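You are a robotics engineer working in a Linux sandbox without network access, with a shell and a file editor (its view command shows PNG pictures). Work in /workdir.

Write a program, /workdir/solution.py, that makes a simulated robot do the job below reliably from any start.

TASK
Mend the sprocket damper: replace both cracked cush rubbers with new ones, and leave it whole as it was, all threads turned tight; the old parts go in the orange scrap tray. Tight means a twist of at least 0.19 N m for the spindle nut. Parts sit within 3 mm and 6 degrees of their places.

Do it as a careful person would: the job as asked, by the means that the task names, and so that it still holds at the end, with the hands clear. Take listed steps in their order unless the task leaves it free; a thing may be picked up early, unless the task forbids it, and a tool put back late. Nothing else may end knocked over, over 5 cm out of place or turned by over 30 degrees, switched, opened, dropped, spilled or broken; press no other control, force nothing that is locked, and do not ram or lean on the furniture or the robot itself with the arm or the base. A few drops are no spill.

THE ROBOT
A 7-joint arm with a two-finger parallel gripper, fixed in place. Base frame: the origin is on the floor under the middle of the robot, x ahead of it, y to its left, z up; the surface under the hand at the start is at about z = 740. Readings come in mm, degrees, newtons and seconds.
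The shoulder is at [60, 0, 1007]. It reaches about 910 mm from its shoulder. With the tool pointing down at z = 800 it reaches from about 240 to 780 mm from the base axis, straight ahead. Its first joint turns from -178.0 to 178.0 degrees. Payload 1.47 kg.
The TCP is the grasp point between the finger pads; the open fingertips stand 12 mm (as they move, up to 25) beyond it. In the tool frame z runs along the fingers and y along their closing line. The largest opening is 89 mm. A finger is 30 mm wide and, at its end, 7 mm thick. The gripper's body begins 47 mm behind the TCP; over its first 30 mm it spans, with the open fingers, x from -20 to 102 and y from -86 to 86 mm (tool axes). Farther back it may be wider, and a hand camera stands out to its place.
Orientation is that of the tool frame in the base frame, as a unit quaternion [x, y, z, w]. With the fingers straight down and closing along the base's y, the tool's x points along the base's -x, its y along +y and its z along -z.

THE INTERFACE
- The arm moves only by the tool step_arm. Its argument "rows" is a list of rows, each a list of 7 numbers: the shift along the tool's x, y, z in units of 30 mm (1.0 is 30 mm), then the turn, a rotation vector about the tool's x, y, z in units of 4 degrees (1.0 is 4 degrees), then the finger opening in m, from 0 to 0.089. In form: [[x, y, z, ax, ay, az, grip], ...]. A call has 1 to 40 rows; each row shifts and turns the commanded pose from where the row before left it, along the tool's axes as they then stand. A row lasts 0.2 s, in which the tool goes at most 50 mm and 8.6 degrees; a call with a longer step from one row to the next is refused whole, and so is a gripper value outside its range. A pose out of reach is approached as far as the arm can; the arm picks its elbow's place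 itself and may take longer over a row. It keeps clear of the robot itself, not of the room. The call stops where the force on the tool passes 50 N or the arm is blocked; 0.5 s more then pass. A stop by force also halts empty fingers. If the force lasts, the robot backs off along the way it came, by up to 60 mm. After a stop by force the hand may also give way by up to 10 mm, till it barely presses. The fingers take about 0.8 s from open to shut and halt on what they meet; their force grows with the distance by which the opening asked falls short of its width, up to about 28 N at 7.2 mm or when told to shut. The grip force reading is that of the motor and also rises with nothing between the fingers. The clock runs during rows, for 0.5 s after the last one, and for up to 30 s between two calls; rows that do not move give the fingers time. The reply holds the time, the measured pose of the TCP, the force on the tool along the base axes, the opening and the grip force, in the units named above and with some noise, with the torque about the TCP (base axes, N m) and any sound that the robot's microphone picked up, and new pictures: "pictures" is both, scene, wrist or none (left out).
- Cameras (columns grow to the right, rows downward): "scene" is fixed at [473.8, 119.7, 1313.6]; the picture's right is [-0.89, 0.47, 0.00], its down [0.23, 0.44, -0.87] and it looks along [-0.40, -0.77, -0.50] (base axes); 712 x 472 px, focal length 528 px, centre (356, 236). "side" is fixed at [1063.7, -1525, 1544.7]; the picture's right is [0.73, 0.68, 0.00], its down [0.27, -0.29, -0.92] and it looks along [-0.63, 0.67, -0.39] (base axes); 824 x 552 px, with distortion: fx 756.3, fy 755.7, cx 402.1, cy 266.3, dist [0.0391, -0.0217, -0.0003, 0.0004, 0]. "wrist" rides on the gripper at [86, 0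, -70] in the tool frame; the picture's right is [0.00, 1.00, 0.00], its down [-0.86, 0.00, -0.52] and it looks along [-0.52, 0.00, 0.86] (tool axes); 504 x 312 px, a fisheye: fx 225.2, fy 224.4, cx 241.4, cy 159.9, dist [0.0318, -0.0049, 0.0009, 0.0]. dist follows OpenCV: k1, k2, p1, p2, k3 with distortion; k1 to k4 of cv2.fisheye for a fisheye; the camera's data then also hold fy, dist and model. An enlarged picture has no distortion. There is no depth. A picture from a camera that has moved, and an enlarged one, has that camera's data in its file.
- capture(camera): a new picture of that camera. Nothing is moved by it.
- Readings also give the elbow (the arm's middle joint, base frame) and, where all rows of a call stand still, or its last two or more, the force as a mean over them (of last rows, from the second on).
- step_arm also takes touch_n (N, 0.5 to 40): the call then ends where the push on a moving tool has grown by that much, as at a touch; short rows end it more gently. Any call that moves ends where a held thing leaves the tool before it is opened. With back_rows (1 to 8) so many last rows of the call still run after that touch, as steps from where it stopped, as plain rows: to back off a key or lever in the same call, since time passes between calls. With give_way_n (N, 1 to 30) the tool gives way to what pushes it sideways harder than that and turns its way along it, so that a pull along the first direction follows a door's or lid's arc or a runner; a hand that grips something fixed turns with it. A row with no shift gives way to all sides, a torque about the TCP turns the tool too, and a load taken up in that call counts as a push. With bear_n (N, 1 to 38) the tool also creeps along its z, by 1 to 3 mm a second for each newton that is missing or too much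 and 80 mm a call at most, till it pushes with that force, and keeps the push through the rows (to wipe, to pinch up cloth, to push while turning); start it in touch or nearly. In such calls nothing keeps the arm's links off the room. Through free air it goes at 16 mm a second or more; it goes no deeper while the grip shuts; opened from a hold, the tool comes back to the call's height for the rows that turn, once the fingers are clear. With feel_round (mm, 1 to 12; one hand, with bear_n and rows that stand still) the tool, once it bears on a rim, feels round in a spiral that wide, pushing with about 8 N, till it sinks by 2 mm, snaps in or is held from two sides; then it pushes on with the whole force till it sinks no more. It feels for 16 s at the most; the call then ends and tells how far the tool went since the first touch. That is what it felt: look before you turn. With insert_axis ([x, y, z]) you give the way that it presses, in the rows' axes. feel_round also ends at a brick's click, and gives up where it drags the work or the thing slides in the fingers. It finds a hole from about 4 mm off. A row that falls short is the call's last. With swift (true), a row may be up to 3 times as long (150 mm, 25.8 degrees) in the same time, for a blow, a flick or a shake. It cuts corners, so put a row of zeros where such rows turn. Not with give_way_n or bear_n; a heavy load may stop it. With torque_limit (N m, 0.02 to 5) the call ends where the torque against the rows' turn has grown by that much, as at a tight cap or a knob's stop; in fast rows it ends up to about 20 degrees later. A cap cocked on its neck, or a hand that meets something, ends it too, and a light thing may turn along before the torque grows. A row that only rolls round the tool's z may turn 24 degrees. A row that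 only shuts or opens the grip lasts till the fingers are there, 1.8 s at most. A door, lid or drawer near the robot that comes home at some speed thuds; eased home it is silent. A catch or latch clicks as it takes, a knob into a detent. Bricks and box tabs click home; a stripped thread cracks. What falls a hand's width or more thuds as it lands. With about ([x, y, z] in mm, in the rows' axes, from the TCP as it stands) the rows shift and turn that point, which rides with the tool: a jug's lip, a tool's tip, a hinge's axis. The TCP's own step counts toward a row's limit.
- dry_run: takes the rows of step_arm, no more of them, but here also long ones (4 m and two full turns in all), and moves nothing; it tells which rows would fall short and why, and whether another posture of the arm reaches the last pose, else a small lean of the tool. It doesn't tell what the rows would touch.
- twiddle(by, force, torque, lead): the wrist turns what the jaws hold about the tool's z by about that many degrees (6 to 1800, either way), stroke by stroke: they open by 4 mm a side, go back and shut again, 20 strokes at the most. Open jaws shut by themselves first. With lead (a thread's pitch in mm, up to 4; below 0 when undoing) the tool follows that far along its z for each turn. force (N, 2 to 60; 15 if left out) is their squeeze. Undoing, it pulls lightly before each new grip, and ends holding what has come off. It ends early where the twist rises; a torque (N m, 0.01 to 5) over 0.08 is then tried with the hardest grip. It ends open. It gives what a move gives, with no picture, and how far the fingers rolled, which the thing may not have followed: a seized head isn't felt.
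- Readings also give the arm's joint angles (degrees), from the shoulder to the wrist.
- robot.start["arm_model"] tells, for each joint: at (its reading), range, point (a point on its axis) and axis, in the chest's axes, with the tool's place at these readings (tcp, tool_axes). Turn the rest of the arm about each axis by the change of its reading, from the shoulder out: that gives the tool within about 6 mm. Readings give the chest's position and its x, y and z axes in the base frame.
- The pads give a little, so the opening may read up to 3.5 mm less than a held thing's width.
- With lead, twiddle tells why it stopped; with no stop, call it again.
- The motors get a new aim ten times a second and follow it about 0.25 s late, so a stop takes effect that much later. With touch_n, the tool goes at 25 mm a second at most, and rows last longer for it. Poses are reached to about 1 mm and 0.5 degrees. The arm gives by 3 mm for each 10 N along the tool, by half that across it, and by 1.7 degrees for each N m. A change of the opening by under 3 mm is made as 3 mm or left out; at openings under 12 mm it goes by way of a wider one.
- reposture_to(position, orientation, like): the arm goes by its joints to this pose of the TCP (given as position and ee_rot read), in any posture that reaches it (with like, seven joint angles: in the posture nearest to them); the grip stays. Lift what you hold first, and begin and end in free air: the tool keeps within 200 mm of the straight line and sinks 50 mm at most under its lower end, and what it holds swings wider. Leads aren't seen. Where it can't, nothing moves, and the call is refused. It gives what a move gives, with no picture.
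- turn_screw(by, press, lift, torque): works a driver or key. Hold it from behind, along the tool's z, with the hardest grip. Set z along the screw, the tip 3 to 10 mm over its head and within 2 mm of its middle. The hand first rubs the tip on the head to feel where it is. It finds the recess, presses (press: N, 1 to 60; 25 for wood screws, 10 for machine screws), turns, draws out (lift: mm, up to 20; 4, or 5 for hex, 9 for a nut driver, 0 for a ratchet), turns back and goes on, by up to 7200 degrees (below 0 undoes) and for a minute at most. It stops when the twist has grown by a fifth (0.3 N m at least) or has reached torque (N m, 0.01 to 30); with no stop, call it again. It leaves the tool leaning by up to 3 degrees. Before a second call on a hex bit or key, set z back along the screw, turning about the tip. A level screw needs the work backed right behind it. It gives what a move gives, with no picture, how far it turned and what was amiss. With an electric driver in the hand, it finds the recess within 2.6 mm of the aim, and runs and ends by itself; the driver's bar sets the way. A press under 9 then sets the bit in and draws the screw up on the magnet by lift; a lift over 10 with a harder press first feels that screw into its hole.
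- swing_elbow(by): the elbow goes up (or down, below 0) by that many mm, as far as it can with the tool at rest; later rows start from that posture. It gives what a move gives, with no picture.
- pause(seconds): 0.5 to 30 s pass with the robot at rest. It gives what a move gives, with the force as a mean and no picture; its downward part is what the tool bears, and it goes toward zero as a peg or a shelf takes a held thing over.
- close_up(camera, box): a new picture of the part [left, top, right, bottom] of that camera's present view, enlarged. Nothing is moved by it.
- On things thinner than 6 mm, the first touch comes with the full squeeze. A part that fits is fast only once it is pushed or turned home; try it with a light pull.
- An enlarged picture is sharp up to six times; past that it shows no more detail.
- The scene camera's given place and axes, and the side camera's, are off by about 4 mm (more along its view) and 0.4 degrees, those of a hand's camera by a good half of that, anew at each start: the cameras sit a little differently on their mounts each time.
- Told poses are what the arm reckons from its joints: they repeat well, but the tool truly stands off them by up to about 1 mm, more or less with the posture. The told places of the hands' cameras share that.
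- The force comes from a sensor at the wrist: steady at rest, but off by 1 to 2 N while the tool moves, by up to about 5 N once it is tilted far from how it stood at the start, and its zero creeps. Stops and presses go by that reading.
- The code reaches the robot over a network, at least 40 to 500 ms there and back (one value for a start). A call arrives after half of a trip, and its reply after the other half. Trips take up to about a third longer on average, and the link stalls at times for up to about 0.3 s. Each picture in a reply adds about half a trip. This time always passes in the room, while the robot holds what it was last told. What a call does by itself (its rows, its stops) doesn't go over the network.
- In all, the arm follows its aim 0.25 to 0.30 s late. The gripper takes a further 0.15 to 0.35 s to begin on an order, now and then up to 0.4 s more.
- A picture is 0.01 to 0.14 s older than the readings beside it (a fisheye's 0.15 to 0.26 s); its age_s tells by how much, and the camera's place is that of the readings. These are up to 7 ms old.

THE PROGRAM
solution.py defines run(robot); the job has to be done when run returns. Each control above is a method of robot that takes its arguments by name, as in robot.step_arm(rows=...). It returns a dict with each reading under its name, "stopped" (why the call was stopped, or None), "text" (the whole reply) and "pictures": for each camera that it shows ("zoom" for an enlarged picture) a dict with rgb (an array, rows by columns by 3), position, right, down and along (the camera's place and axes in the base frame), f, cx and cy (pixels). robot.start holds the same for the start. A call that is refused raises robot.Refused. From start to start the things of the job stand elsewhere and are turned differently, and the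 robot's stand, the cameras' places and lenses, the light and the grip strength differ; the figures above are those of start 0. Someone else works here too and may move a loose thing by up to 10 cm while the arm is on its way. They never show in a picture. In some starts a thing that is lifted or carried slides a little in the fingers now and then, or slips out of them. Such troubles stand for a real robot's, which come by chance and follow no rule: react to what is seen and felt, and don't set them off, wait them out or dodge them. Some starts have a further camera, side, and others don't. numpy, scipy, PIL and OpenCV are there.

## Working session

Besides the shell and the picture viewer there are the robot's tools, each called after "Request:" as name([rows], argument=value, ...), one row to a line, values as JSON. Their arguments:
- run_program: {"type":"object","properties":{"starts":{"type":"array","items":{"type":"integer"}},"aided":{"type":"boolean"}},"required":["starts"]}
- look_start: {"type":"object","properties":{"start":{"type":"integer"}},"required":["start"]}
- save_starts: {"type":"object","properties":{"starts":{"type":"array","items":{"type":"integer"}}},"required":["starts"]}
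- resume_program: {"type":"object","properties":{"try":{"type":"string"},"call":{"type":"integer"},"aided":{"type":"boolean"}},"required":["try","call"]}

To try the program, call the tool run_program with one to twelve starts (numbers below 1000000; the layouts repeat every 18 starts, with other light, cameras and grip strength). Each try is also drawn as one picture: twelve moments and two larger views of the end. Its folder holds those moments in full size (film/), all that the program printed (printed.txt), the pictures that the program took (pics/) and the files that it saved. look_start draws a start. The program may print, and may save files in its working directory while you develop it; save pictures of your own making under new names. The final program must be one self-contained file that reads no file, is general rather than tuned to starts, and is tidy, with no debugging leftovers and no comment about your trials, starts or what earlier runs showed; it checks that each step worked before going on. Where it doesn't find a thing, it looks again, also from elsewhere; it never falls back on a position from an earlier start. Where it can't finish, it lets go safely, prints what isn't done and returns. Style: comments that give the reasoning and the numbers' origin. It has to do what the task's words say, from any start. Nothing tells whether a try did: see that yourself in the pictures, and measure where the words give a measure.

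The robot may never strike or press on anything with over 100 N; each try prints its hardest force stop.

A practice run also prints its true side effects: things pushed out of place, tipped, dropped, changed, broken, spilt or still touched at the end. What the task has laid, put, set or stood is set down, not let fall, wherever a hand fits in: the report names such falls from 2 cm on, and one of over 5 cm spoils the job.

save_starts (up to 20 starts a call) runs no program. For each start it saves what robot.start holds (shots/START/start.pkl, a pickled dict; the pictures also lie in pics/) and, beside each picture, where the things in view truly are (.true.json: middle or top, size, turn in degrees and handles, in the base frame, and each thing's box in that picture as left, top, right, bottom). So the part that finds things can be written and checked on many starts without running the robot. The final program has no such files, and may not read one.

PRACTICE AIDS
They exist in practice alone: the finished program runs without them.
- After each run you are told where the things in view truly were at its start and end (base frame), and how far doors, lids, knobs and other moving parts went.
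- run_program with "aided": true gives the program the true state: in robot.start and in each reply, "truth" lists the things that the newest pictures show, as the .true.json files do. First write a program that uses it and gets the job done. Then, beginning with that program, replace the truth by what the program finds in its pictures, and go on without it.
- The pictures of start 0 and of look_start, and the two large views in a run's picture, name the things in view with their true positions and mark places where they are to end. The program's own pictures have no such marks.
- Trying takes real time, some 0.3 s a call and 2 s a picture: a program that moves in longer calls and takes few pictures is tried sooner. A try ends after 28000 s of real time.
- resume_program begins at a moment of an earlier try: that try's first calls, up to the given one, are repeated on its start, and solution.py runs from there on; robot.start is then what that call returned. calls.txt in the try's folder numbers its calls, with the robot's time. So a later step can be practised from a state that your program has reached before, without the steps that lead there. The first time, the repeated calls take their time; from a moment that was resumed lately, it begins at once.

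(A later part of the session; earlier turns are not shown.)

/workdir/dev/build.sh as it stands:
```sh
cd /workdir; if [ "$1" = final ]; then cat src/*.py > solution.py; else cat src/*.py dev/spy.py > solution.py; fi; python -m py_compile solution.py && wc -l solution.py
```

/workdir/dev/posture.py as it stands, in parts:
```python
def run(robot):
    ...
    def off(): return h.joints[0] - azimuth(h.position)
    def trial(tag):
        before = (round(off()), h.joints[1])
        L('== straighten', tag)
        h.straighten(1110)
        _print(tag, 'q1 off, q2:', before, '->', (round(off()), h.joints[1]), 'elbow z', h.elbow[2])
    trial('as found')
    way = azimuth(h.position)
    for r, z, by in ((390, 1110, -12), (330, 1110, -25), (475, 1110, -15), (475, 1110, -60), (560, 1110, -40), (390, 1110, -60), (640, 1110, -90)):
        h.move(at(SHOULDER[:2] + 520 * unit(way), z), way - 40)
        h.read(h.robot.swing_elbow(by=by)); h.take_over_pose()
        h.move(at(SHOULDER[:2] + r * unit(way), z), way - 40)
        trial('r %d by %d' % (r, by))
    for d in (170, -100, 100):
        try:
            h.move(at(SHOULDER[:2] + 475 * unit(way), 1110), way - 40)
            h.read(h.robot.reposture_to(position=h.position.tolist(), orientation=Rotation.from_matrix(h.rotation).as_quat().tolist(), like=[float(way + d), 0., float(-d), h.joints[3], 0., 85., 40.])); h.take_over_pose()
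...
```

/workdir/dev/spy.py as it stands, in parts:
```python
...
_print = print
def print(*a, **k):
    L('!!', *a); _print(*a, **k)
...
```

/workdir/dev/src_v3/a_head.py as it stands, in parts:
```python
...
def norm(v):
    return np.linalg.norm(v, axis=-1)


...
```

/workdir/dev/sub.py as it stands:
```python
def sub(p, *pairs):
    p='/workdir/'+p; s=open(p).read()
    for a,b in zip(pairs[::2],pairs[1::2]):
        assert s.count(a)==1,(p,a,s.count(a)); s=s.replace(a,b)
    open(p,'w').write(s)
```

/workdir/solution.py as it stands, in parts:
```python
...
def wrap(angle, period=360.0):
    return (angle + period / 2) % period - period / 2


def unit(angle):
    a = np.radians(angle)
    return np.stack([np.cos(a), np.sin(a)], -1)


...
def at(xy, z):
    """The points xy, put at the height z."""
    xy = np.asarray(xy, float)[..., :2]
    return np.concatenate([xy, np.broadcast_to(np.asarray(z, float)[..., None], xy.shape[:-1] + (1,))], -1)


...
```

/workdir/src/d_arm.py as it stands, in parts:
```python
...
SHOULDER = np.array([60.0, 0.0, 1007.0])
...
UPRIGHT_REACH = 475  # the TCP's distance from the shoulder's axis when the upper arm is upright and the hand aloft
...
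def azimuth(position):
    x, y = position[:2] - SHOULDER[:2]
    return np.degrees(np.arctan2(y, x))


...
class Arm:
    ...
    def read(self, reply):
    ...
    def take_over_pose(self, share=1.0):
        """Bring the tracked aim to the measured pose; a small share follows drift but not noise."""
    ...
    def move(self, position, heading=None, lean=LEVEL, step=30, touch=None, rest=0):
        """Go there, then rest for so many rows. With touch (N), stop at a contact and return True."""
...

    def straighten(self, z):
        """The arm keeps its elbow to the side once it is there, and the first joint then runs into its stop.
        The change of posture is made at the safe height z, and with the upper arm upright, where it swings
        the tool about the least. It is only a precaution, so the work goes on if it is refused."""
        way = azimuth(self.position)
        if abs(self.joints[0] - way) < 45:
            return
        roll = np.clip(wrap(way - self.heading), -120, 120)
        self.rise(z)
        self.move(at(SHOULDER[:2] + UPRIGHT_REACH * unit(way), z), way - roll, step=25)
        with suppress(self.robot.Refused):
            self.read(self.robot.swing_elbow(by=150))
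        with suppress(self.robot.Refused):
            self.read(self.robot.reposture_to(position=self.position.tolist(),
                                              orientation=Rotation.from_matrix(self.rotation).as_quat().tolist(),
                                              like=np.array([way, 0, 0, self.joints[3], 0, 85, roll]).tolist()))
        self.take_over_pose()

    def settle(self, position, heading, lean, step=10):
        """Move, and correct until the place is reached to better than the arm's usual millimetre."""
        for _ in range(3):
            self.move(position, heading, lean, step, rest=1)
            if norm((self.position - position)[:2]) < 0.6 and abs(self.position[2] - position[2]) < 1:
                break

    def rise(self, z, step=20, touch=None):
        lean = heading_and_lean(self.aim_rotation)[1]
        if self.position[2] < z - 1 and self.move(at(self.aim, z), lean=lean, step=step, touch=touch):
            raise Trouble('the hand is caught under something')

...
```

```bash
cd /workdir && grep -v "^      #" runs/050_start163/log.txt | cut -c1-150 | head -60; grep -h "repo" runs/04[46]_start*/log.txt | cut -c1-400 | head -20
```

```text
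== straighten as found
         step_arm [69.5, 0.5, -118.2, 93.7, 0.5, 86.2, 119.5] [95.9, -37.0, 1299.9]
         swing_elbow [69.5, 0.6, -118.2, 93.8, 0.6, 86.2, 119.5] [95.9, -37.0, 1299.9]
         reposture_to [69.4, 0.5, -118.0, 93.6, 0.5, 86.3, 119.5] [95.9, -37.0, 1299.9]
         step_arm [76.2, -21.0, -109.1, 81.2, -20.0, 91.7, 53.8] [79.0, -129.1, 1274.0]
         swing_elbow [72.6, -26.4, -100.4, 80.9, -26.1, 93.6, 57.4] [68.2, -148.0, 1264.9]
         step_arm [23.3, -32.9, -51.5, 109.0, -25.1, 92.7, 64.1] [-44.8, -90.1, 1271.0]
== straighten r 390 by -12
         step_arm [48.1, -16.3, -84.4, 92.8, -16.2, 88.9, 52.9] [47.1, -93.2, 1290.0]
         swing_elbow [45.3, -10.3, -86.0, 93.3, -10.3, 87.5, 48.4] [63.0, -72.0, 1296.1]
         reposture_to [4.7, -0.1, -53.0, 93.4, 0.0, 86.7, 40.4] [94.0, -38.8, 1300.0]
         step_arm [-3.0, 14.8, -54.5, 81.5, 12.1, 89.8, 32.0] [162.1, -48.0, 1282.0]
         swing_elbow [11.3, 28.7, -82.4, 80.5, 28.6, 94.8, 21.1] [214.0, -22.0, 1260.9]
         step_arm [63.4, 45.7, -138.4, 118.2, 29.0, 98.0, 7.8] [172.7, 147.0, 1239.9]
== straighten r 330 by -25
         step_arm [32.6, 21.5, -97.4, 92.4, 21.4, 90.4, 22.9] [172.8, 11.0, 1282.1]
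         swing_elbow [38.4, 6.8, -91.9, 93.4, 6.9, 86.9, 34.2] [118.0, -21.0, 1298.0]
         reposture_to [10.4, 0.0, -59.0, 93.5, 0.1, 86.5, 39.5] [95.0, -39.1, 1300.0]
         step_arm [0.5, 16.5, -59.7, 81.2, 14.3, 90.4, 30.0] [169.0, -44.2, 1280.0]
         swing_elbow [9.9, 25.0, -77.5, 80.7, 24.5, 93.2, 23.2] [201.1, -26.9, 1268.0]
         step_arm [35.7, 16.6, -96.1, 93.2, 16.2, 88.7, 27.5] [153.9, 3.1, 1289.1]
== straighten r 475 by -15
         step_arm [35.3, 16.6, -95.8, 92.7, 16.2, 89.1, 27.6] [153.9, 3.1, 1289.1]
         step_arm [34.4, 16.3, -95.0, 92.4, 16.4, 89.1, 27.5] [154.2, 1.1, 1290.0]
         swing_elbow [36.3, 11.1, -93.0, 92.8, 11.3, 87.9, 31.4] [134.1, -9.8, 1295.1]
         reposture_to [-2.6, 0.3, -46.1, 92.9, 0.5, 86.9, 39.9] [95.9, -40.2, 1299.9]
         step_arm [-8.1, 13.1, -47.6, 81.7, 9.9, 89.5, 33.5] [155.0, -53.1, 1284.1]
         swing_elbow [11.3, 42.1, -96.5, 79.4, 43.2, 102.1, 12.2] [259.0, -12.9, 1227.9]
         step_arm [24.5, 41.1, -106.3, 90.7, 39.8, 100.2, 9.6] [246.0, 29.0, 1237.0]
== straighten r 475 by -60
         step_arm [24.4, 41.1, -106.3, 90.6, 39.9, 100.3, 9.6] [246.1, 29.2, 1238.1]
         swing_elbow [35.4, 15.2, -94.8, 92.8, 14.8, 88.7, 28.0] [150.1, -0.8, 1290.8]
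         reposture_to [21.5, 0.7, -70.1, 93.0, 0.3, 87.1, 39.5] [97.9, -38.1, 1300.1]
         step_arm [6.2, 19.1, -68.0, 81.8, 17.5, 90.5, 28.2] [178.8, -36.0, 1277.0]
         swing_elbow [12.3, 37.5, -92.2, 80.0, 37.9, 98.9, 15.2] [244.0, -13.1, 1241.1]
         step_arm [-2.8, 40.6, -81.8, 66.1, 41.5, 103.2, 17.3] [253.8, -61.0, 1225.1]
== straighten r 560 by -40
         step_arm [27.0, 35.5, -103.7, 91.2, 34.7, 97.0, 13.2] [226.1, 26.8, 1253.3]
         swing_elbow [37.6, 9.6, -93.0, 93.2, 9.8, 87.5, 32.1] [129.0, -13.1, 1296.0]
         reposture_to [14.4, 0.0, -62.7, 93.4, 0.2, 86.8, 39.7] [95.1, -39.0, 1300.1]
         step_arm [3.1, 17.1, -63.2, 81.8, 15.4, 90.0, 29.5] [171.0, -40.9, 1280.0]
         swing_elbow [10.6, 44.5, -98.7, 79.0, 45.8, 103.8, 10.9] [266.0, -14.0, 1222.1]
         step_arm [39.0, 51.0, -125.5, 106.8, 41.0, 104.5, 0.7] [249.1, 98.1, 1215.0]
== straighten r 390 by -60
         step_arm [22.6, 44.2, -108.0, 90.1, 42.9, 102.4, 7.5] [257.1, 28.2, 1228.1]
         swing_elbow [36.4, 12.4, -93.8, 93.1, 12.1, 87.8, 30.0] [139.0, -7.1, 1293.9]
         reposture_to [10.6, 0.6, -59.4, 93.1, 0.3, 86.8, 39.4] [98.1, -38.7, 1300.0]
         step_arm [1.3, 16.0, -60.1, 81.8, 13.6, 89.9, 30.4] [166.8, -43.0, 1281.0]
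         swing_elbow [8.1, 53.1, -106.7, 77.9, 54.8, 110.3, 6.1] [290.0, -18.0, 1195.1]
         step_arm [-19.9, 54.4, -88.0, 44.0, 64.9, 107.0, 20.2] [267.0, -131.0, 1176.1]
== straighten r 640 by -90
         step_arm [17.9, 53.9, -113.8, 89.3, 51.7, 109.5, 2.3] [288.1, 22.9, 1197.0]
         reposture_to [105.4, 0.2, -153.9, 93.7, 0.2, 86.4, 40.1] [94.8, -38.1, 1300.0]
         step_arm [109.8, -21.1, -149.8, 68.8, -10.3, 92.9, 45.9] [135.0, -130.1, 1264.1]
== straighten flip 170
         step_arm [99.8, 0.1, -148.2, 93.6, 0.1, 86.5, 39.8] [94.9, -39.1, 1300.0]
         swing_elbow [99.9, 0.0, -148.2, 93.5, 0.1, 86.5, 39.8] [94.9, -39.1, 1300.0]
         reposture_to [99.9, 0.0, -148.2, 93.5, 0.1, 86.5, 39.8] [94.9, -39.1, 1300.0]
         step_arm [99.8, 0.0, -148.2, 93.4, 0.0, 86.6, 39.7] [94.9, -39.1, 1300.0]
         reposture_to [42.5, 1.7, -92.1, 93.5, 1.6, 86.6, 38.5] [99.9, -34.1, 1300.0]
      #2 t4 repo 0 {'position': [341.1, -108.1, 1129.1], 'orientation': [-0.3350680257145311, 0.9421912842480246, 0.0020004061236688422, -0.0010002030618344211], 'like': [-21.066208792234555, 0.0, 0.0, 118.0, 0.0, 85.0, 120.0]} [341.0, -108.1, 1129.1] F [-0.2, 0.3, 0.0] gap 88.7 0.0 q1 -1 q7 119.4 ez 1283  
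      #235 t654 repo 0 {'position': [322.7, -294.3, 1109.1], 'orientation': [-0.10098808410907122, 0.9948826107774837, -0.0029996460626456802, -0.0009998820208818933], 'like': [-48.38335958035995, 0.0, 0.0, 109.2, 0.0, 85.0, 120.0]} [322.8, -294.4, 1108.6] F [0.1, -0.1, -0.6] gap 24.8 27.6 q1 -2 q7 119.8 ez 1302  
      #3 t5 repo 0 {'position': [371.6, 81.9, 1110.2], 'orientation': [0.3870282540938609, 0.9220673133709038, -0.0010000730079944727, 0.0], 'like': [14.687450857034912, 0.0, 0.0, 120.1, 0.0, 85.0, -120.0]} [371.8, 81.8, 1110.1] F [-0.3, 0.2, 0.1] gap 88.9 0.0 q1 +1 q7 -119.6 ez 1288  
      #279 t741 repo 0 {'position': [558.4, 249.5, 1109.4], 'orientation': [0.31292600174984475, 0.9497754046720529, 0.0, 0.0019995271677306376], 'like': [26.58802462392746, 0.0, 0.0, 69.6, 0.0, 85.0, -116.94059245283395]} [558.0, 249.0, 1109.6] F [-0.1, -0.1, -0.1] gap 88.4 0.1 q1 -2 q7 -116.4 ez 1269  
      #65 t408 repo 0 {'position': [302.7, 396.6, 1110.3], 'orientation': [0.014998305287248402, 0.9998870191498934, -0.0009998870191498933, 0.0], 'like': [58.517791654263114, 0.0, 0.0, 95.5, 0.0, 85.0, -120.0]} [302.8, 396.4, 1109.6] F [-0.1, 0.4, 0.3] gap 40.6 0.1 q1 -10 q7 -119.9 ez 1302  
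      #44 t258 repo 0 {'position': [-3.8, 451.0, 1110.5], 'orientation': [-0.32580555211076945, 0.9454357432416806, -0.0009994035340821147, -0.0009994035340821147], 'like': [98.0035588592429, 0.0, 0.0, 97.4, 0.0, 85.0, -120.0]} [-3.5, 451.2, 1110.4] F [0.3, 0.0, 0.1] gap 40.6 0.0 q1 -10 q7 -120.6 ez 1303  
      #3 t6 repo 0 {'position': [389.2, 41.9, 1109.3], 'orientation': [0.4448121065690804, 0.8956216797435866, -0.001999155535141934, 0.0], 'like': [7.187147633895582, 0.0, 0.0, 118.4, 0.0, 85.0, -120.0]} [389.3, 41.8, 1108.6] F [0.0, -0.3, -0.3] gap 88.9 0.0 q1 +1 q7 -119.4 ez 1290  
      #2 t4 repo 0 {'position': [362.6, 55.2, 1150.9], 'orientation': [0.4218454219740808, 0.9066677671338657, 0.0, 0.0], 'like': [10.30818110847319, 0.0, 0.0, 113.2, 0.0, 85.0, -120.0]} [363.1, 55.3, 1150.8] F [0.0, -0.2, 0.2] gap 88.7 0.0 q1 +1 q7 -119.6 ez 1287  
      #27 t34 repo 0 {'position': [490.9, -327.8, 1108.7], 'orientation': [-0.19707786113576123, 0.9803873295078477, 0.0010003952341916813, 0.0], 'like': [-37.303547655823046, 0.0, 0.0, 74.8, 0.0, 85.0, 120.0]} [491.1, -327.7, 1108.8] F [0.2, 0.1, 0.2] gap 88.7 0.0 q1 +2 q7 119.5 ez 1278  
      #239 t586 repo 0 {'position': [460.1, -339.5, 1107.8], 'orientation': [-0.1989982090241782, 0.9799911801190683, 0.003999964000485993, 0.0009999910001214983], 'like': [-40.308802610387026, 0.0, 0.0, 80.3, 0.0, 85.0, 116.73423331878541]} [460.3, -340.0, 1107.4] F [0.0, -0.1, 0.0] gap 88.7 0.1 q1 +2 q7 116.4 ez 1284  
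      #2 t4 repo 0 {'position': [440.4, 178.1, 1150.8], 'orientation': [0.29998245153986236, 0.9539441958967624, 0.0, 0.0009999415051328746], 'like': [25.13722449323376, 0.0, 0.0, 96.3, 0.0, 85.0, -120.0]} [441.2, 178.1, 1150.8] F [-0.1, -0.2, 0.1] gap 88.8 0.0 q1 +2 q7 -119.8 ez 1305  
      #37 t238 repo 0 {'position': [485.5, 331.6, 1109.9], 'orientation': [0.7539359181703175, -0.6569441621192289, -0.0019998300216719296, 0.0009999150108359648], 'like': [37.88057003148087, 0.0, 0.0, 75.9, 0.0, 85.0, 120.0]} [486.1, 331.4, 1109.7] F [0.4, 0.2, 0.0] gap 24.0 28.0 q1 -1 q7 119.9 ez 1279  
      #244 t610 repo 0 {'position': [106.7, -485.2, 1111.2], 'orientation': [-0.21491877605107876, 0.9766309032646695, 0.0009996222141910641, 0.0009996222141910641], 'like': [-84.5535431747996, 0.0, 0.0, 90.1, 0.0, 85.0, 70.62490738776324]} [106.5, -485.6, 1111.5] F [-0.8, 0.2, 0.4] gap 26.0 27.7 q1 +4 q7 70.5 ez 1297  
      #3 t11 repo 0 {'position': [387.5, -59.4, 1110.3], 'orientation': [-0.41613693157944104, 0.9092992086675769, -0.0020006583249011596, 0.0010003291624505798], 'like': [-10.414283555778015, 0.0, 0.0, 119.5, 0.0, 85.0, 120.0]} [387.4, -59.7, 1110.4] F [-0.2, -0.6, -0.2] gap 88.9 0.0 q1 -0 q7 120.2 ez 1290  
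      #183 t524 repo 0 {'position': [500.0, 210.2, 1109.1], 'orientation': [0.5000097502851968, 0.8660168874939609, -0.002000039001140787, 0.0010000195005703933], 'like': [25.588513141316426, 0.0, 0.0, 90.5, 0.0, 85.0, -94.41003129702885]} [500.1, 210.7, 1109.7] F [-0.2, -0.8, -0.6] gap 26.4 27.6 q1 -3 q7 -94.1 ez 1297  
      #2 t5 repo 0 {'position': [437.4, 42.4, 1154.7], 'orientation': [0.45080822189369973, 0.892620270844953, 0.0, -0.000999574771382926], 'like': [6.381856548124707, 0.0, 0.0, 102.0, 0.0, 85.0, -120.0]} [437.4, 42.4, 1154.5] F [-0.4, -0.4, 0.1] gap 88.9 0.0 q1 +0 q7 -119.9 ez 1303  
      #27 t40 repo 0 {'position': [491.3, -400.2, 1110.1], 'orientation': [-0.14799815003468675, 0.988987637731792, 0.0, 0.0], 'like': [-42.91205202570461, 0.0, 0.0, 55.2, 0.0, 85.0, 120.0]} [491.1, -400.4, 1110.4] F [0.0, -0.2, -0.3] gap 88.4 0.0 q1 +1 q7 119.7 ez 1244  
      #150 t460 repo 0 {'position': [369.4, -242.7, 1110.6], 'orientation': [0.9999970000135, 0.0009999970000135001, -0.0009999970000135001, -0.0019999940000270003], 'like': [-37.89542452768838, 0.0, 0.0, 109.1, 0.0, 85.0, -37.89542452768836]} [369.4, -242.5, 1110.7] F [0.1, 0.1, 0.2] gap 42.0 0.1 q1 +2 q7 -38.0 ez 1303  
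      #166 t460 repo 0 {'position': [210.2, 289.9, 1110.8], 'orientation': [0.7061041580455342, 0.7081044531108189, -0.0020002950652847993, -0.0010001475326423996], 'like': [62.74419881348159, 0.0, 0.0, 118.9, 0.0, 85.0, -27.41788249148135]} [210.2, 289.4, 1111.0] F [-0.2, 0.2, 0.0] gap 26.9 27.7 q1 -2 q7 -28.2 ez 1290  
      #44 t255 repo 0 {'position': [193.9, -402.3, 1110.0], 'orientation': [0.9990309704401329, 0.04400136406342927, 0.0, 0.0010000310014415745], 'like': [-71.58208828020747, 0.0, 0.0, 104.1, 0.0, 85.0, -76.62590417628832]} [193.9, -402.2, 1109.7] F [-0.3, 0.1, -0.7] gap 40.5 0.1 q1 +3 q7 -76.0 ez 1304  
```

```bash
cd /workdir && python - <<'E'
import sys; sys.path.insert(0,'dev')
from sub import sub
sub('src/d_arm.py',
'''        The change of posture is made at the safe height z, and with the upper arm upright, where it swings
        the tool about the least. It is only a precaution, so the work goes on if it is refused."""
''','''        The change of posture is made at the safe height z. It begins with the upper arm upright, where it
        swings the tool the least, and ends farther out, where the pose settles the first joint's angle.
        It is only a precaution, so the work goes on if it is refused."""
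''',
'''        self.move(at(SHOULDER[:2] + UPRIGHT_REACH * unit(way), z), way - roll, step=25)
        with suppress(self.robot.Refused):
            self.read(self.robot.swing_elbow(by=150))
        with suppress(self.robot.Refused):
            self.read(self.robot.reposture_to(position=self.position.tolist(),
''','''        self.move(at(SHOULDER[:2] + UPRIGHT_REACH * unit(way), z), way - roll, step=25)
        with suppress(self.robot.Refused):
            self.read(self.robot.swing_elbow(by=150))
        with suppress(self.robot.Refused):
            self.read(self.robot.reposture_to(position=(self.position + at(75 * unit(way), 0)).tolist(),
''')
E
cat src/*.py dev/spy.py dev/posture.py > solution.py && python -m py_compile solution.py && awk 'length>120' src/*.py
```

```text
(no output)
```

Request:
resume_program(try="048_start163", call=243)

```text
start 163: the program ran to its end; ended at 774 s after 57 calls; force stops 0; side effects: w spacer is still touched; picture: runs/051_start163/film.png
truly, at the start (base frame, mm): black cush rubber middle [274.0, -343.0, 753.0], turned 85.0 degrees; black cush rubber middle [506.0, -400.0, 819.0], turned 180.0 degrees; black cush rubber middle [462.0, -289.0, 753.0], turned 10.0 degrees; sprocket carrier middle [480.0, -435.0, 840.0], turned 180.0 degrees; wheel spacer middle [480.0, -435.0, 874.0], turned 180.0 degrees; spindle washer middle [480.0, -435.0, 884.0], turned 180.0 degrees; spindle nut middle [480.0, -435.0, 893.0], turned 180.0 degrees; cracked cush rubber middle [522.0, -449.0, 819.0], turned 180.0 degrees; cracked cush rubber middle [454.0, -399.0, 819.0], turned 180.0 degrees; w scrap top [260.0, -463.0, 744.0], turned -179.0 degrees; orange scrap tray middle [260.0, -463.0, 755.0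], turned -179.0 degrees; sprocket damper leaflet middle [431.0, -647.0, 873.0], turned 179.0 degrees
truly, at the end (base frame, mm): black cush rubber middle [522.0, -449.0, 819.0], turned 175.0 degrees; black cush rubber middle [506.0, -400.0, 819.0], turned 180.0 degrees; black cush rubber middle [454.0, -400.0, 819.0], turned -57.0 degrees; sprocket carrier middle [480.0, -435.0, 840.0], turned -180.0 degrees; wheel spacer middle [377.0, -354.0, 1090.0], turned -53.0 degrees; spindle washer middle [392.0, -303.0, 742.0], turned -136.0 degrees; spindle nut middle [347.0, -356.0, 747.0], turned -65.0 degrees; cracked cush rubber middle [287.0, -465.0, 757.0], turned 170.0 degrees; cracked cush rubber middle [233.0, -465.0, 757.0], turned 22.0 degrees; w scrap top [260.0, -463.0, 744.0], turned -179.0 degrees; orange scrap tray middle [260.0, -463.0, 755.0], turned -179.0 degrees; sprocket damper leaflet middle [431.0, -647.0, 873.0], turned 179.0 degrees
as found q1 off, q2: (123, 24.0) -> (118, 0.6) elbow z 1299.9
r 390 by -12 q1 off, q2: (70, -32.4) -> (94, -8.6) elbow z 1297.0
r 330 by -25 q1 off, q2: (71, -47.3) -> (94, -10.8) elbow z 1295.0
r 475 by -15 q1 off, q2: (98, -22.6) -> (94, -11.4) elbow z 1295.1
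r 475 by -60 q1 off, q2: (109, -46.2) -> (93, -8.2) elbow z 1297.1
r 560 by -40 q1 off, q2: (134, -40.9) -> (94, -10.5) elbow z 1296.0
r 390 by -60 q1 off, q2: (93, -51.8) -> (92, -7.7) elbow z 1298.0
r 640 by -90 q1 off, q2: (151, -56.0) -> (1, 16.2) elbow z 1274.1
flip 170 q1 off, q2: (2, 18.7) -> (2, 18.7) elbow z 1268.0
flip -100 q1 off, q2: (-41, 30.8) -> (-41, 30.8) elbow z 1247.0
flip 100 q1 off, q2: (-62, -39.5) -> (-95, -6.3) elbow z 1298.0
```

```bash
cd /workdir && grep -v "^      #" runs/051_start163/log.txt | cut -c1-150
```

```text
== straighten as found
         step_arm [69.5, 0.5, -118.2, 93.7, 0.5, 86.2, 119.5] [95.9, -37.0, 1299.9]
         swing_elbow [69.5, 0.6, -118.2, 93.8, 0.6, 86.2, 119.5] [95.9, -37.0, 1299.9]
   REFUSED reposture_to it found no way there; nothing moved
         step_arm [77.4, -19.4, -111.8, 81.4, -18.1, 91.0, 52.6] [82.1, -124.0, 1276.8]
         swing_elbow [73.3, -24.8, -102.5, 81.0, -24.3, 93.1, 56.8] [70.9, -142.1, 1268.0]
         step_arm [21.9, -32.4, -50.6, 109.4, -24.8, 92.2, 63.2] [-44.1, -86.0, 1271.8]
== straighten r 390 by -12
         step_arm [47.2, -13.4, -85.9, 92.8, -13.1, 88.1, 49.8] [55.0, -83.0, 1292.9]
         swing_elbow [45.2, -8.6, -87.6, 93.2, -8.3, 87.2, 46.1] [68.1, -65.9, 1297.0]
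   REFUSED reposture_to it found no way there; nothing moved
         step_arm [75.4, -21.8, -107.6, 81.1, -21.0, 91.8, 54.4] [77.1, -132.0, 1273.1]
         swing_elbow [71.3, -32.6, -92.9, 80.3, -33.0, 96.6, 62.1] [57.9, -168.1, 1252.9]
         step_arm [22.9, -47.3, -42.7, 117.6, -30.6, 99.6, 73.3] [-101.1, -106.2, 1233.9]
== straighten r 330 by -25
         step_arm [53.0, -28.2, -79.7, 91.9, -27.9, 93.2, 61.0] [23.0, -135.3, 1270.0]
         swing_elbow [45.9, -10.8, -86.5, 93.2, -10.9, 87.5, 48.0] [62.0, -74.1, 1295.0]
   REFUSED reposture_to it found no way there; nothing moved
         step_arm [75.0, -22.3, -106.9, 80.9, -21.2, 92.1, 54.1] [76.0, -134.2, 1272.0]
         swing_elbow [72.3, -27.5, -99.1, 80.6, -27.0, 94.1, 58.0] [66.0, -152.0, 1263.0]
         step_arm [50.0, -22.6, -81.5, 92.8, -22.2, 90.6, 57.4] [32.0, -113.9, 1281.0]
== straighten r 475 by -15
         step_arm [50.2, -22.6, -81.7, 92.5, -22.1, 90.7, 57.3] [32.0, -113.8, 1279.9]
         swing_elbow [45.7, -11.4, -85.9, 93.2, -11.2, 87.7, 48.9] [60.1, -75.0, 1295.1]
   REFUSED reposture_to it found no way there; nothing moved
         step_arm [75.3, -22.4, -106.9, 80.9, -21.6, 92.3, 54.7] [77.1, -134.0, 1272.1]
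         swing_elbow [73.4, -46.2, -80.0, 78.4, -47.6, 105.3, 70.1] [51.0, -211.1, 1215.8]
         step_arm [60.9, -46.2, -70.6, 90.4, -44.3, 103.3, 73.2] [5.9, -198.1, 1222.9]
== straighten r 475 by -60
         step_arm [61.1, -46.1, -70.8, 90.2, -44.3, 103.4, 73.2] [6.9, -197.9, 1223.1]
         swing_elbow [45.2, -8.2, -87.5, 93.2, -8.0, 87.2, 46.4] [69.9, -65.2, 1297.1]
   REFUSED reposture_to it found no way there; nothing moved
         step_arm [75.1, -21.3, -107.7, 81.5, -20.5, 91.5, 54.0] [77.1, -130.0, 1274.0]
         swing_elbow [71.3, -37.4, -87.9, 79.8, -38.2, 99.2, 65.1] [53.0, -184.0, 1240.9]
         step_arm [85.5, -40.9, -97.4, 66.6, -41.8, 102.8, 62.9] [96.0, -200.0, 1224.0]
== straighten r 560 by -40
         step_arm [56.5, -36.5, -75.7, 91.4, -35.6, 97.2, 67.2] [12.0, -165.0, 1250.0]
         swing_elbow [46.0, -10.5, -86.9, 93.1, -10.1, 87.5, 47.9] [62.9, -73.1, 1296.0]
   REFUSED reposture_to it found no way there; nothing moved
         step_arm [75.6, -21.5, -108.0, 81.2, -20.6, 91.9, 54.0] [78.2, -131.0, 1273.9]
         swing_elbow [73.1, -45.3, -80.7, 78.6, -46.6, 104.7, 69.6] [51.0, -208.9, 1218.8]
         step_arm [45.1, -51.8, -54.5, 106.6, -41.6, 105.2, 79.4] [-59.2, -179.7, 1211.9]
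== straighten r 390 by -60
         step_arm [61.2, -45.8, -71.0, 90.2, -44.4, 103.3, 73.1] [8.0, -197.9, 1222.9]
         swing_elbow [43.7, -7.7, -86.3, 93.5, -7.7, 86.8, 46.1] [70.0, -62.9, 1298.0]
   REFUSED reposture_to it found no way there; nothing moved
         step_arm [75.9, -22.2, -107.8, 80.6, -21.1, 92.4, 54.3] [78.1, -134.0, 1272.0]
         swing_elbow [77.0, -55.6, -71.1, 76.9, -57.9, 113.0, 74.9] [56.0, -237.1, 1186.0]
         step_arm [102.8, -56.0, -87.6, 44.6, -69.0, 108.5, 60.7] [165.2, -224.0, 1172.9]
== straighten r 640 by -90
         step_arm [67.5, -57.3, -64.0, 88.6, -54.7, 112.5, 79.7] [14.1, -233.9, 1185.0]
         swing_elbow [41.4, -0.2, -89.8, 93.4, 0.0, 86.6, 40.2] [93.9, -40.0, 1299.9]
         reposture_to [-47.3, 16.2, -1.6, 72.7, 0.9, 90.8, 39.8] [149.1, -97.9, 1274.1]
         step_arm [-46.3, -0.2, -2.0, 93.7, -0.1, 86.5, 40.3] [94.0, -38.2, 1300.1]
         reposture_to [-46.3, -0.2, -2.0, 93.8, -0.1, 86.3, 40.3] [94.0, -38.2, 1300.1]
         step_arm [-46.4, 18.7, -2.6, 69.2, 0.8, 92.0, 39.8] [157.0, -106.0, 1268.0]
== straighten flip 170
         step_arm [-45.4, -0.1, -2.9, 93.6, -0.2, 86.6, 39.8] [95.0, -38.9, 1300.1]
         reposture_to [-140.6, 2.6, 94.2, 93.7, -2.7, 86.5, 42.0] [85.9, -46.0, 1300.2]
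         step_arm [-89.7, 30.8, 64.5, 67.7, -27.9, 97.0, 55.8] [108.0, -168.9, 1247.0]
== straighten flip -100
         step_arm [-134.9, -0.1, 86.5, 93.5, -0.1, 86.5, 39.8] [95.0, -39.1, 1300.1]
         reposture_to [-133.1, 0.1, 84.8, 93.6, -0.2, 86.5, 40.0] [94.9, -40.1, 1300.0]
         step_arm [-110.0, -39.5, 40.5, 116.9, 24.5, 94.7, 13.8] [145.0, 134.2, 1258.9]
== straighten flip 100
         step_arm [-143.3, -6.3, 90.5, 93.0, 6.3, 87.2, 35.2] [117.9, -22.0, 1298.0]
         swing_elbow [-143.3, -6.3, 90.5, 93.0, 6.3, 87.2, 35.2] [117.9, -22.0, 1298.0]
   REFUSED reposture_to it found no way there; nothing moved
```

```bash
cd /workdir && cat > dev/fk.py <<'E'
import numpy as np
from scipy.spatial.transform import Rotation as R
M={'at': [-74.02, -3.69, -0.07, 101.91, -0.05, 81.83, 105.93], 'point': [[60.0, 0.0, 0.0], [60.0, 0.0, 0.0], [54.8, 18.1, 292.4], [69.2, -32.3, 295.8], [165.2, -368.9, 323.5], [165.2, -368.9, 323.5], [185.9, -441.9, 226.5]], 'axis': [[0.0, 0.0, 1.0], [0.9613, 0.2754, 0.0], [-0.0177, 0.0619, 0.9979], [0.9617, 0.2742, 0.0001], [0.2714, -0.9518, -0.143], [0.9616, 0.2743, -0.0007], [-0.0009, 0.0006, -1.0]], 'tcp': [185.8, -441.8, 76.7]}
def fk(q):
    p=np.array(M['tcp'],float); z=np.array([0,0,-1.])
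    for k in range(6,-1,-1):
        a=np.array(M['axis'][k]); r=R.from_rotvec(a/np.linalg.norm(a)*(q[k]-M['at'][k]),degrees=True)
        p=r.apply(p-M['point'][k])+M['point'][k]; z=r.apply(z)
    return p+[0,0,1007.2], np.degrees(np.arccos(-z[2]))
def path(tag,a,b):
    a,b=np.array(a,float),np.array(b,float)
    P,T=zip(*[fk(a+(b-a)*t) for t in np.linspace(0,1,41)]); P=np.array(P)
    line=P[0]+np.linspace(0,1,41)[:,None]*(P[-1]-P[0])
    print(tag,'ends',P[0].round(),P[-1].round(),'sink %.0f rise %.0f off %.0f tilt %.0f'%(min(P[0,2],P[-1,2])-P[:,2].min(),P[:,2].max()-P[0,2],np.linalg.norm(P-line,axis=1).max(),max(T)), 'dq',abs(b-a).round())
if __name__=='__main__':
    path('A refused',[75.1,24,-136,109,16.5,88.8,104.5],[-48.3,-17.5,0,110,0,87.5,120])
    path('B refused',[69.5,.6,-118.2,93.8,.6,86.2,119.5],[-48.3,16.2,0,72.7,0,90.8,120])
    path('C refused',[45.2,-8.6,-87.6,93.2,-8.3,87.2,46.1],[-48.3,16.2,0,72.7,0,90.8,40])
    path('C2 refused',[-143.3,-6.3,90.5,93,6.3,87.2,35.2],[-48.3,16.2,0,72.7,0,90.8,40])
    path('D ok',[41.4,-.2,-89.8,93.4,0,86.6,40.2],[-47.3,16.2,-1.6,72.7,.9,90.8,39.8])
    path('E ok',[17.9,53.9,-113.8,89.3,51.7,109.5,2.3],[105.4,.2,-153.9,93.7,.2,86.4,40.1])
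    path('F ok',[-45.4,-.1,-2.9,93.6,-.2,86.6,39.8],[-140.6,2.6,94.2,93.7,-2.7,86.5,42.0])
    path('G ok',[35.4,15.2,-94.8,92.8,14.8,88.7,28.0],[21.5,.7,-70.1,93,.3,87.1,39.5])
    path('G wanted',[35.4,15.2,-94.8,92.8,14.8,88.7,28.0],[-48.3,0,0,93.5,0,86.5,40])
E
python dev/fk.py; for f in runs/0{33,36,44,46}_start*/log.txt; do grep -B1 " repo " $f | grep -o "q1 [+-][0-9]*" | tr '\n' ' '; done; echo
```

```text
A refused ends [ 322. -295. 1111.] [ 315. -286. 1118.] sink 120 rise 8 off 124 tilt 19 dq [123.  42. 136.   1.  16.   1.  16.]
B refused ends [ 376. -354. 1110.] [ 426. -411. 1112.] sink 0 rise 38 off 42 tilt 8 dq [118.  16. 118.  21.   1.   5.   0.]
C refused ends [ 375. -356. 1110.] [ 426. -411. 1112.] sink 0 rise 55 off 57 tilt 9 dq [94. 25. 88. 20.  8.  4.  6.]
C2 refused ends [ 377. -354. 1110.] [ 426. -411. 1112.] sink 0 rise 49 off 51 tilt 8 dq [95. 22. 90. 20.  6.  4.  5.]
D ok ends [ 375. -355. 1111.] [ 426. -411. 1112.] sink 0 rise 27 off 30 tilt 6 dq [89. 16. 88. 21.  1.  4.  0.]
E ok ends [ 375. -354. 1110.] [ 375. -355. 1110.] sink 0 rise 114 off 130 tilt 11 dq [88. 54. 40.  4. 52. 23. 38.]
F ok ends [ 375. -355. 1110.] [ 375. -354. 1110.] sink 8 rise 0 off 9 tilt 1 dq [95.  3. 97.  0.  2.  0.  2.]
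G ok ends [ 376. -354. 1110.] [ 376. -354. 1111.] sink 10 rise 1 off 10 tilt 2 dq [14. 14. 25.  0. 14.  2. 12.]
G wanted ends [ 376. -354. 1110.] [ 376. -355. 1110.] sink 43 rise 0 off 45 tilt 6 dq [84. 15. 95.  1. 15.  2. 12.]
q1 +67 q1 +2 q1 -44 q1 -1 q1 +53 q1 +1 q1 -19 q1 +1 q1 -45 q1 -0 q1 +48 q1 +3 q1 +1 q1 -1 q1 +45 q1 +2 q1 +40 q1 +2 q1 +37 q1 +2 q1 -40 q1 -2 q1 +58 q1 +3 q1 +60 q1 -2 q1 -58 q1 -2 q1 -77 q1 -4 q1 -54 q1 +1 q1 -19 q1 +1 q1 +38 q1 +2 q1 -19 q1 -0 q1 -47 q1 -4 q1 +54 q1 +2 q1 +61 q1 +1 q1 -49 q1 -0 q1 +57 q1 +1 q1 -52 q1 -2 q1 -48 q1 +2 q1 +42 q1 +2 q1 -61 q1 -1 q1 +62 q1 -2 q1 +43 q1 +1 q1 -39 q1 -2 q1 -58 q1 -10 q1 -107 q1 -10 q1 +55 q1 +1 q1 +56 q1 +1 q1 +47 q1 +2 q1 +45 q1 +2 q1 +61 q1 +2 q1 -21 q1 -1 q1 +46 q1 +4 q1 +1 q1 -0 q1 -61 q1 -3 q1 +63 q1 +0 q1 +33 q1 +1 q1 +49 q1 +2 q1 -54 q1 -2 q1 -52 q1 +3 q1 -70 q1 -1 q1 +60 q1 +2 q1 -60 q1 -2 q1 -48 q1 -2 q1 +61 q1 +2 q1 +47 q1 +1 
```

```bash
cd /workdir && python - <<'E'
import re
s=open('src/d_arm.py').read()
a=s.index('    def straighten(self, z):'); b=s.index('    def settle(self')
s=s[:a]+'''    def straighten(self, z):
        """The arm keeps its elbow to the side once it is there, and the first joint then runs into its stop.
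        The change of posture swings the tool about, so it is made at the safe height z. It is only a
        precaution, so the work goes on if it is refused."""
        way = azimuth(self.position)
        if abs(self.joints[0] - way) < 45:
            return
        roll = np.clip(wrap(way - self.heading), -120, 120)
        self.rise(z)
        self.move(self.aim, way - roll)
        with suppress(self.robot.Refused):
            if abs(self.joints[0] - way) > 80:
                # The first joint follows the upper arm's lean, so that is led round by the side:
                # forward if the second joint's angle is over 0, else backward.
                self.read(self.robot.swing_elbow(by=-30))
                reach = UPRIGHT_REACH + np.copysign(110, self.joints[1])
                self.move(at(SHOULDER[:2] + reach * unit(way), z), step=25)
                self.read(self.robot.swing_elbow(by=150))
            self.read(self.robot.reposture_to(position=self.position.tolist(),
                                              orientation=Rotation.from_matrix(self.rotation).as_quat().tolist(),
                                              like=np.array([way, 0, 0, self.joints[3], 0, 85, roll]).tolist()))
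        self.take_over_pose()

'''+s[b:]
open('src/d_arm.py','w').write(s)
p=open('dev/posture.py').read()
p=p[:p.index("    for r, z, by in")]+'''    def to(r, z=1110): h.move(at(SHOULDER[:2] + r * unit(way), z), way - 40)
    def swing(by): h.read(h.robot.swing_elbow(by=by)); h.take_over_pose()
    for first, by, last, up in ((540, -12, 390, 0), (540, -25, 330, 0), (540, -15, 475, 0), (540, -30, 350, 1), (540, -60, 300, 1), (390, -20, 560, 0),
                                (390, -30, 600, 1), (390, -15, 475, 0), (390, -40, 640, 0), (540, -20, 440, 1), (390, -20, 510, 1), (540, -60, 400, 0)):
        try:
            to(first); swing(by); to(last)
            if up: swing(150)
            trial('%d %d %d %d' % (first, by, last, up))
            if abs(off()) > 45: trial('   second')
        except Trouble as e: _print('trouble', e)
'''
open('dev/posture.py','w').write(p)
E
cat src/*.py dev/spy.py dev/posture.py > solution.py && python -m py_compile solution.py && awk 'length>120' src/*.py
```

```text
(no output)
```

Request:
resume_program(try="048_start163", call=243)

```text
start 163: the program ran to its end; ended at 833 s after 81 calls; force stops 0; side effects: w spacer on the floor; picture: runs/052_start163/film.png
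truly, at the start (base frame, mm): black cush rubber middle [274.0, -343.0, 753.0], turned 85.0 degrees; black cush rubber middle [506.0, -400.0, 819.0], turned 180.0 degrees; black cush rubber middle [462.0, -289.0, 753.0], turned 10.0 degrees; sprocket carrier middle [480.0, -435.0, 840.0], turned 180.0 degrees; wheel spacer middle [480.0, -435.0, 874.0], turned 180.0 degrees; spindle washer middle [480.0, -435.0, 884.0], turned 180.0 degrees; spindle nut middle [480.0, -435.0, 893.0], turned 180.0 degrees; cracked cush rubber middle [522.0, -449.0, 819.0], turned 180.0 degrees; cracked cush rubber middle [454.0, -399.0, 819.0], turned 180.0 degrees; w scrap top [260.0, -463.0, 744.0], turned -179.0 degrees; orange scrap tray middle [260.0, -463.0, 755.0], turned -179.0 degrees; sprocket damper leaflet middle [431.0, -647.0, 873.0], turned 179.0 degrees
truly, at the end (base frame, mm): black cush rubber middle [522.0, -449.0, 819.0], turned 175.0 degrees; black cush rubber middle [506.0, -400.0, 819.0], turned 180.0 degrees; black cush rubber middle [454.0, -400.0, 819.0], turned -57.0 degrees; sprocket carrier middle [480.0, -435.0, 840.0], turned -180.0 degrees; wheel spacer middle [317.0, -794.0, 12.0], turned 17.0 degrees; spindle washer middle [392.0, -303.0, 742.0], turned -136.0 degrees; spindle nut middle [347.0, -356.0, 747.0], turned -65.0 degrees; cracked cush rubber middle [287.0, -465.0, 757.0], turned 170.0 degrees; cracked cush rubber middle [233.0, -465.0, 757.0], turned 22.0 degrees; w scrap top [260.0, -463.0, 744.0], turned -179.0 degrees; sprocket damper leaflet middle [431.0, -647.0, 873.0], turned 179.0 degrees; orange scrap tray middle [260.0, -463.0, 755.0], turned -179.0 degrees
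as found q1 off, q2: (123, 24.0) -> (1, 25.8) elbow z 1247.9
540 -12 390 0 q1 off, q2: (-54, -24.5) -> (2, -16.5) elbow z 1303.0
trouble stopped in row 7: the held thing left the tool; the commanded pose is now the measured one
540 -15 475 0 q1 off, q2: (80, 25.0) -> (11, 0.3) elbow z 1299.9
540 -30 350 1 q1 off, q2: (148, 27.2) -> (0, 25.7) elbow z 1247.9
540 -60 300 1 q1 off, q2: (-124, 44.7) -> (1, 26.2) elbow z 1247.2
390 -20 560 0 q1 off, q2: (39, 28.3) -> (39, 28.3) elbow z 1252.1
390 -30 600 1 q1 off, q2: (153, -39.9) -> (1, -21.2) elbow z 1299.0
390 -15 475 0 q1 off, q2: (50, 0.2) -> (51, -0.1) elbow z 1299.9
   second q1 off, q2: (51, -0.1) -> (51, -0.1) elbow z 1299.9
390 -40 640 0 q1 off, q2: (154, -46.5) -> (-2, -21.4) elbow z 1298.9
540 -20 440 1 q1 off, q2: (-63, -13.6) -> (0, -7.3) elbow z 1304.0
390 -20 510 1 q1 off, q2: (31, 8.6) -> (31, 8.6) elbow z 1290.1
540 -60 400 0 q1 off, q2: (88, 48.6) -> (1, 26.0) elbow z 1247.0
```

```bash
cd /workdir && grep -n -B9 -A2 "left the tool" runs/052_start163/log.txt | cut -c1-190 | head -30; echo; for f in runs/0{33,36,44,46}_start*/log.txt; do grep -B1 " repo " $f | head -99 | paste - - - | grep -o "gap [0-9.]* [0-9.]* q1 [+-][0-9]*" ; done | awk 'NR%2==1{ if ($3>10) h++; else e++ } END{print "posture changes with a part held:",h," empty:",e}'
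```

```text
18-== straighten 540 -12 390 0
19-      #9 t700 step 1  [320.9, -291.0, 1110.0] F [-0.7, -0.5, -0.9] gap 24.8 27.8 q1 -54 q7 24.9 ez 1290  
20-         step_arm [-102.6, -24.3, 42.3, 109.8, 16.0, 88.6, 24.9] [113.0, 75.0, 1290.0]
21-      #10 t703 repo 0 {'position': [320.9, -291.0, 1110.0], 'orientation': [0.7180208229058007, -0.6960201848780464, 0.001000029001261561, 0.001000029001261561], 'like': [-48.127409476198
22-         reposture_to [-46.7, -16.5, -1.3, 110.5, -0.2, 85.8, 40.4] [36.9, 23.0, 1303.0]
23-      #11 t704 step 5  [420.4, -402.2, 1110.9] F [-0.8, -0.2, -0.3] gap 24.8 27.8 q1 +2 q7 40.1 ez 1279  
24-         step_arm [-46.3, 14.0, -2.1, 75.7, 0.2, 90.3, 40.1] [143.0, -89.3, 1279.0]
25-      #12 t706 swin 0 {'by': -25} [419.8, -401.8, 1110.2] F [-1.0, -0.6, -0.7] gap 24.8 27.8 q1 +50 q7 23.7 ez 1259  
26-         swing_elbow [1.5, 27.3, -70.2, 74.8, 25.4, 94.7, 23.7] [211.9, -45.2, 1259.0]
27:      #13 t709 step 7  [280.1, -245.8, 1109.8] F [-1.0, -0.3, -0.4] gap 0.0 22.8 q1 +118 q7 12.2 ez 1251 row 7: the held thing left the tool; the commanded pose is n heard: thud
28-         step_arm [69.6, 42.2, -140.7, 118.5, 25.8, 95.7, 12.2] [149.0, 143.9, 1251.0]
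29-      #14 t711 step 8  [419.9, -403.4, 1110.6] F [-1.1, -0.3, 0.1] gap 0.0 22.5 q1 +49 q7 24.7 ez 1260  heard: thud, thud, thud, thud

posture changes with a part held: 14  empty: 39
```

```bash
cd /workdir && python - <<'E'
import sys; sys.path.insert(0,'dev')
from sub import sub
sub('src/d_arm.py',
'''        The change of posture swings the tool about, so it is made at the safe height z. It is only a
        precaution, so the work goes on if it is refused."""
        way = azimuth(self.position)
        if abs(self.joints[0] - way) < 45:
            return
''','''        The change of posture swings the tool about, so it is made at the safe height z; a part is carried
        that high only if the stop is near. It is a precaution, so the work goes on if it is refused."""
        way = azimuth(self.position)
        aside = abs(self.joints[0] - way)
        if aside < 45 or self.holding and aside < 80 and abs(self.joints[0]) < 120:
            return
''')
E
sh dev/build.sh; awk 'length>120' src/*.py; for f in runs/0{33,36,44,46}_start*/log.txt; do n=$(grep " repo " $f | grep -c -E "gap [0-9.]+ 2[0-9]"); [ $n -gt 0 ] && echo -n "$(echo $f | grep -o 'start[0-9]*'):$n "; done; echo
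```

```text
1714 solution.py
start111:2 start115:1 start120:1 start121:2 start125:1 start127:1 start139:1 start140:1 start141:1 start143:1 start145:1 
```

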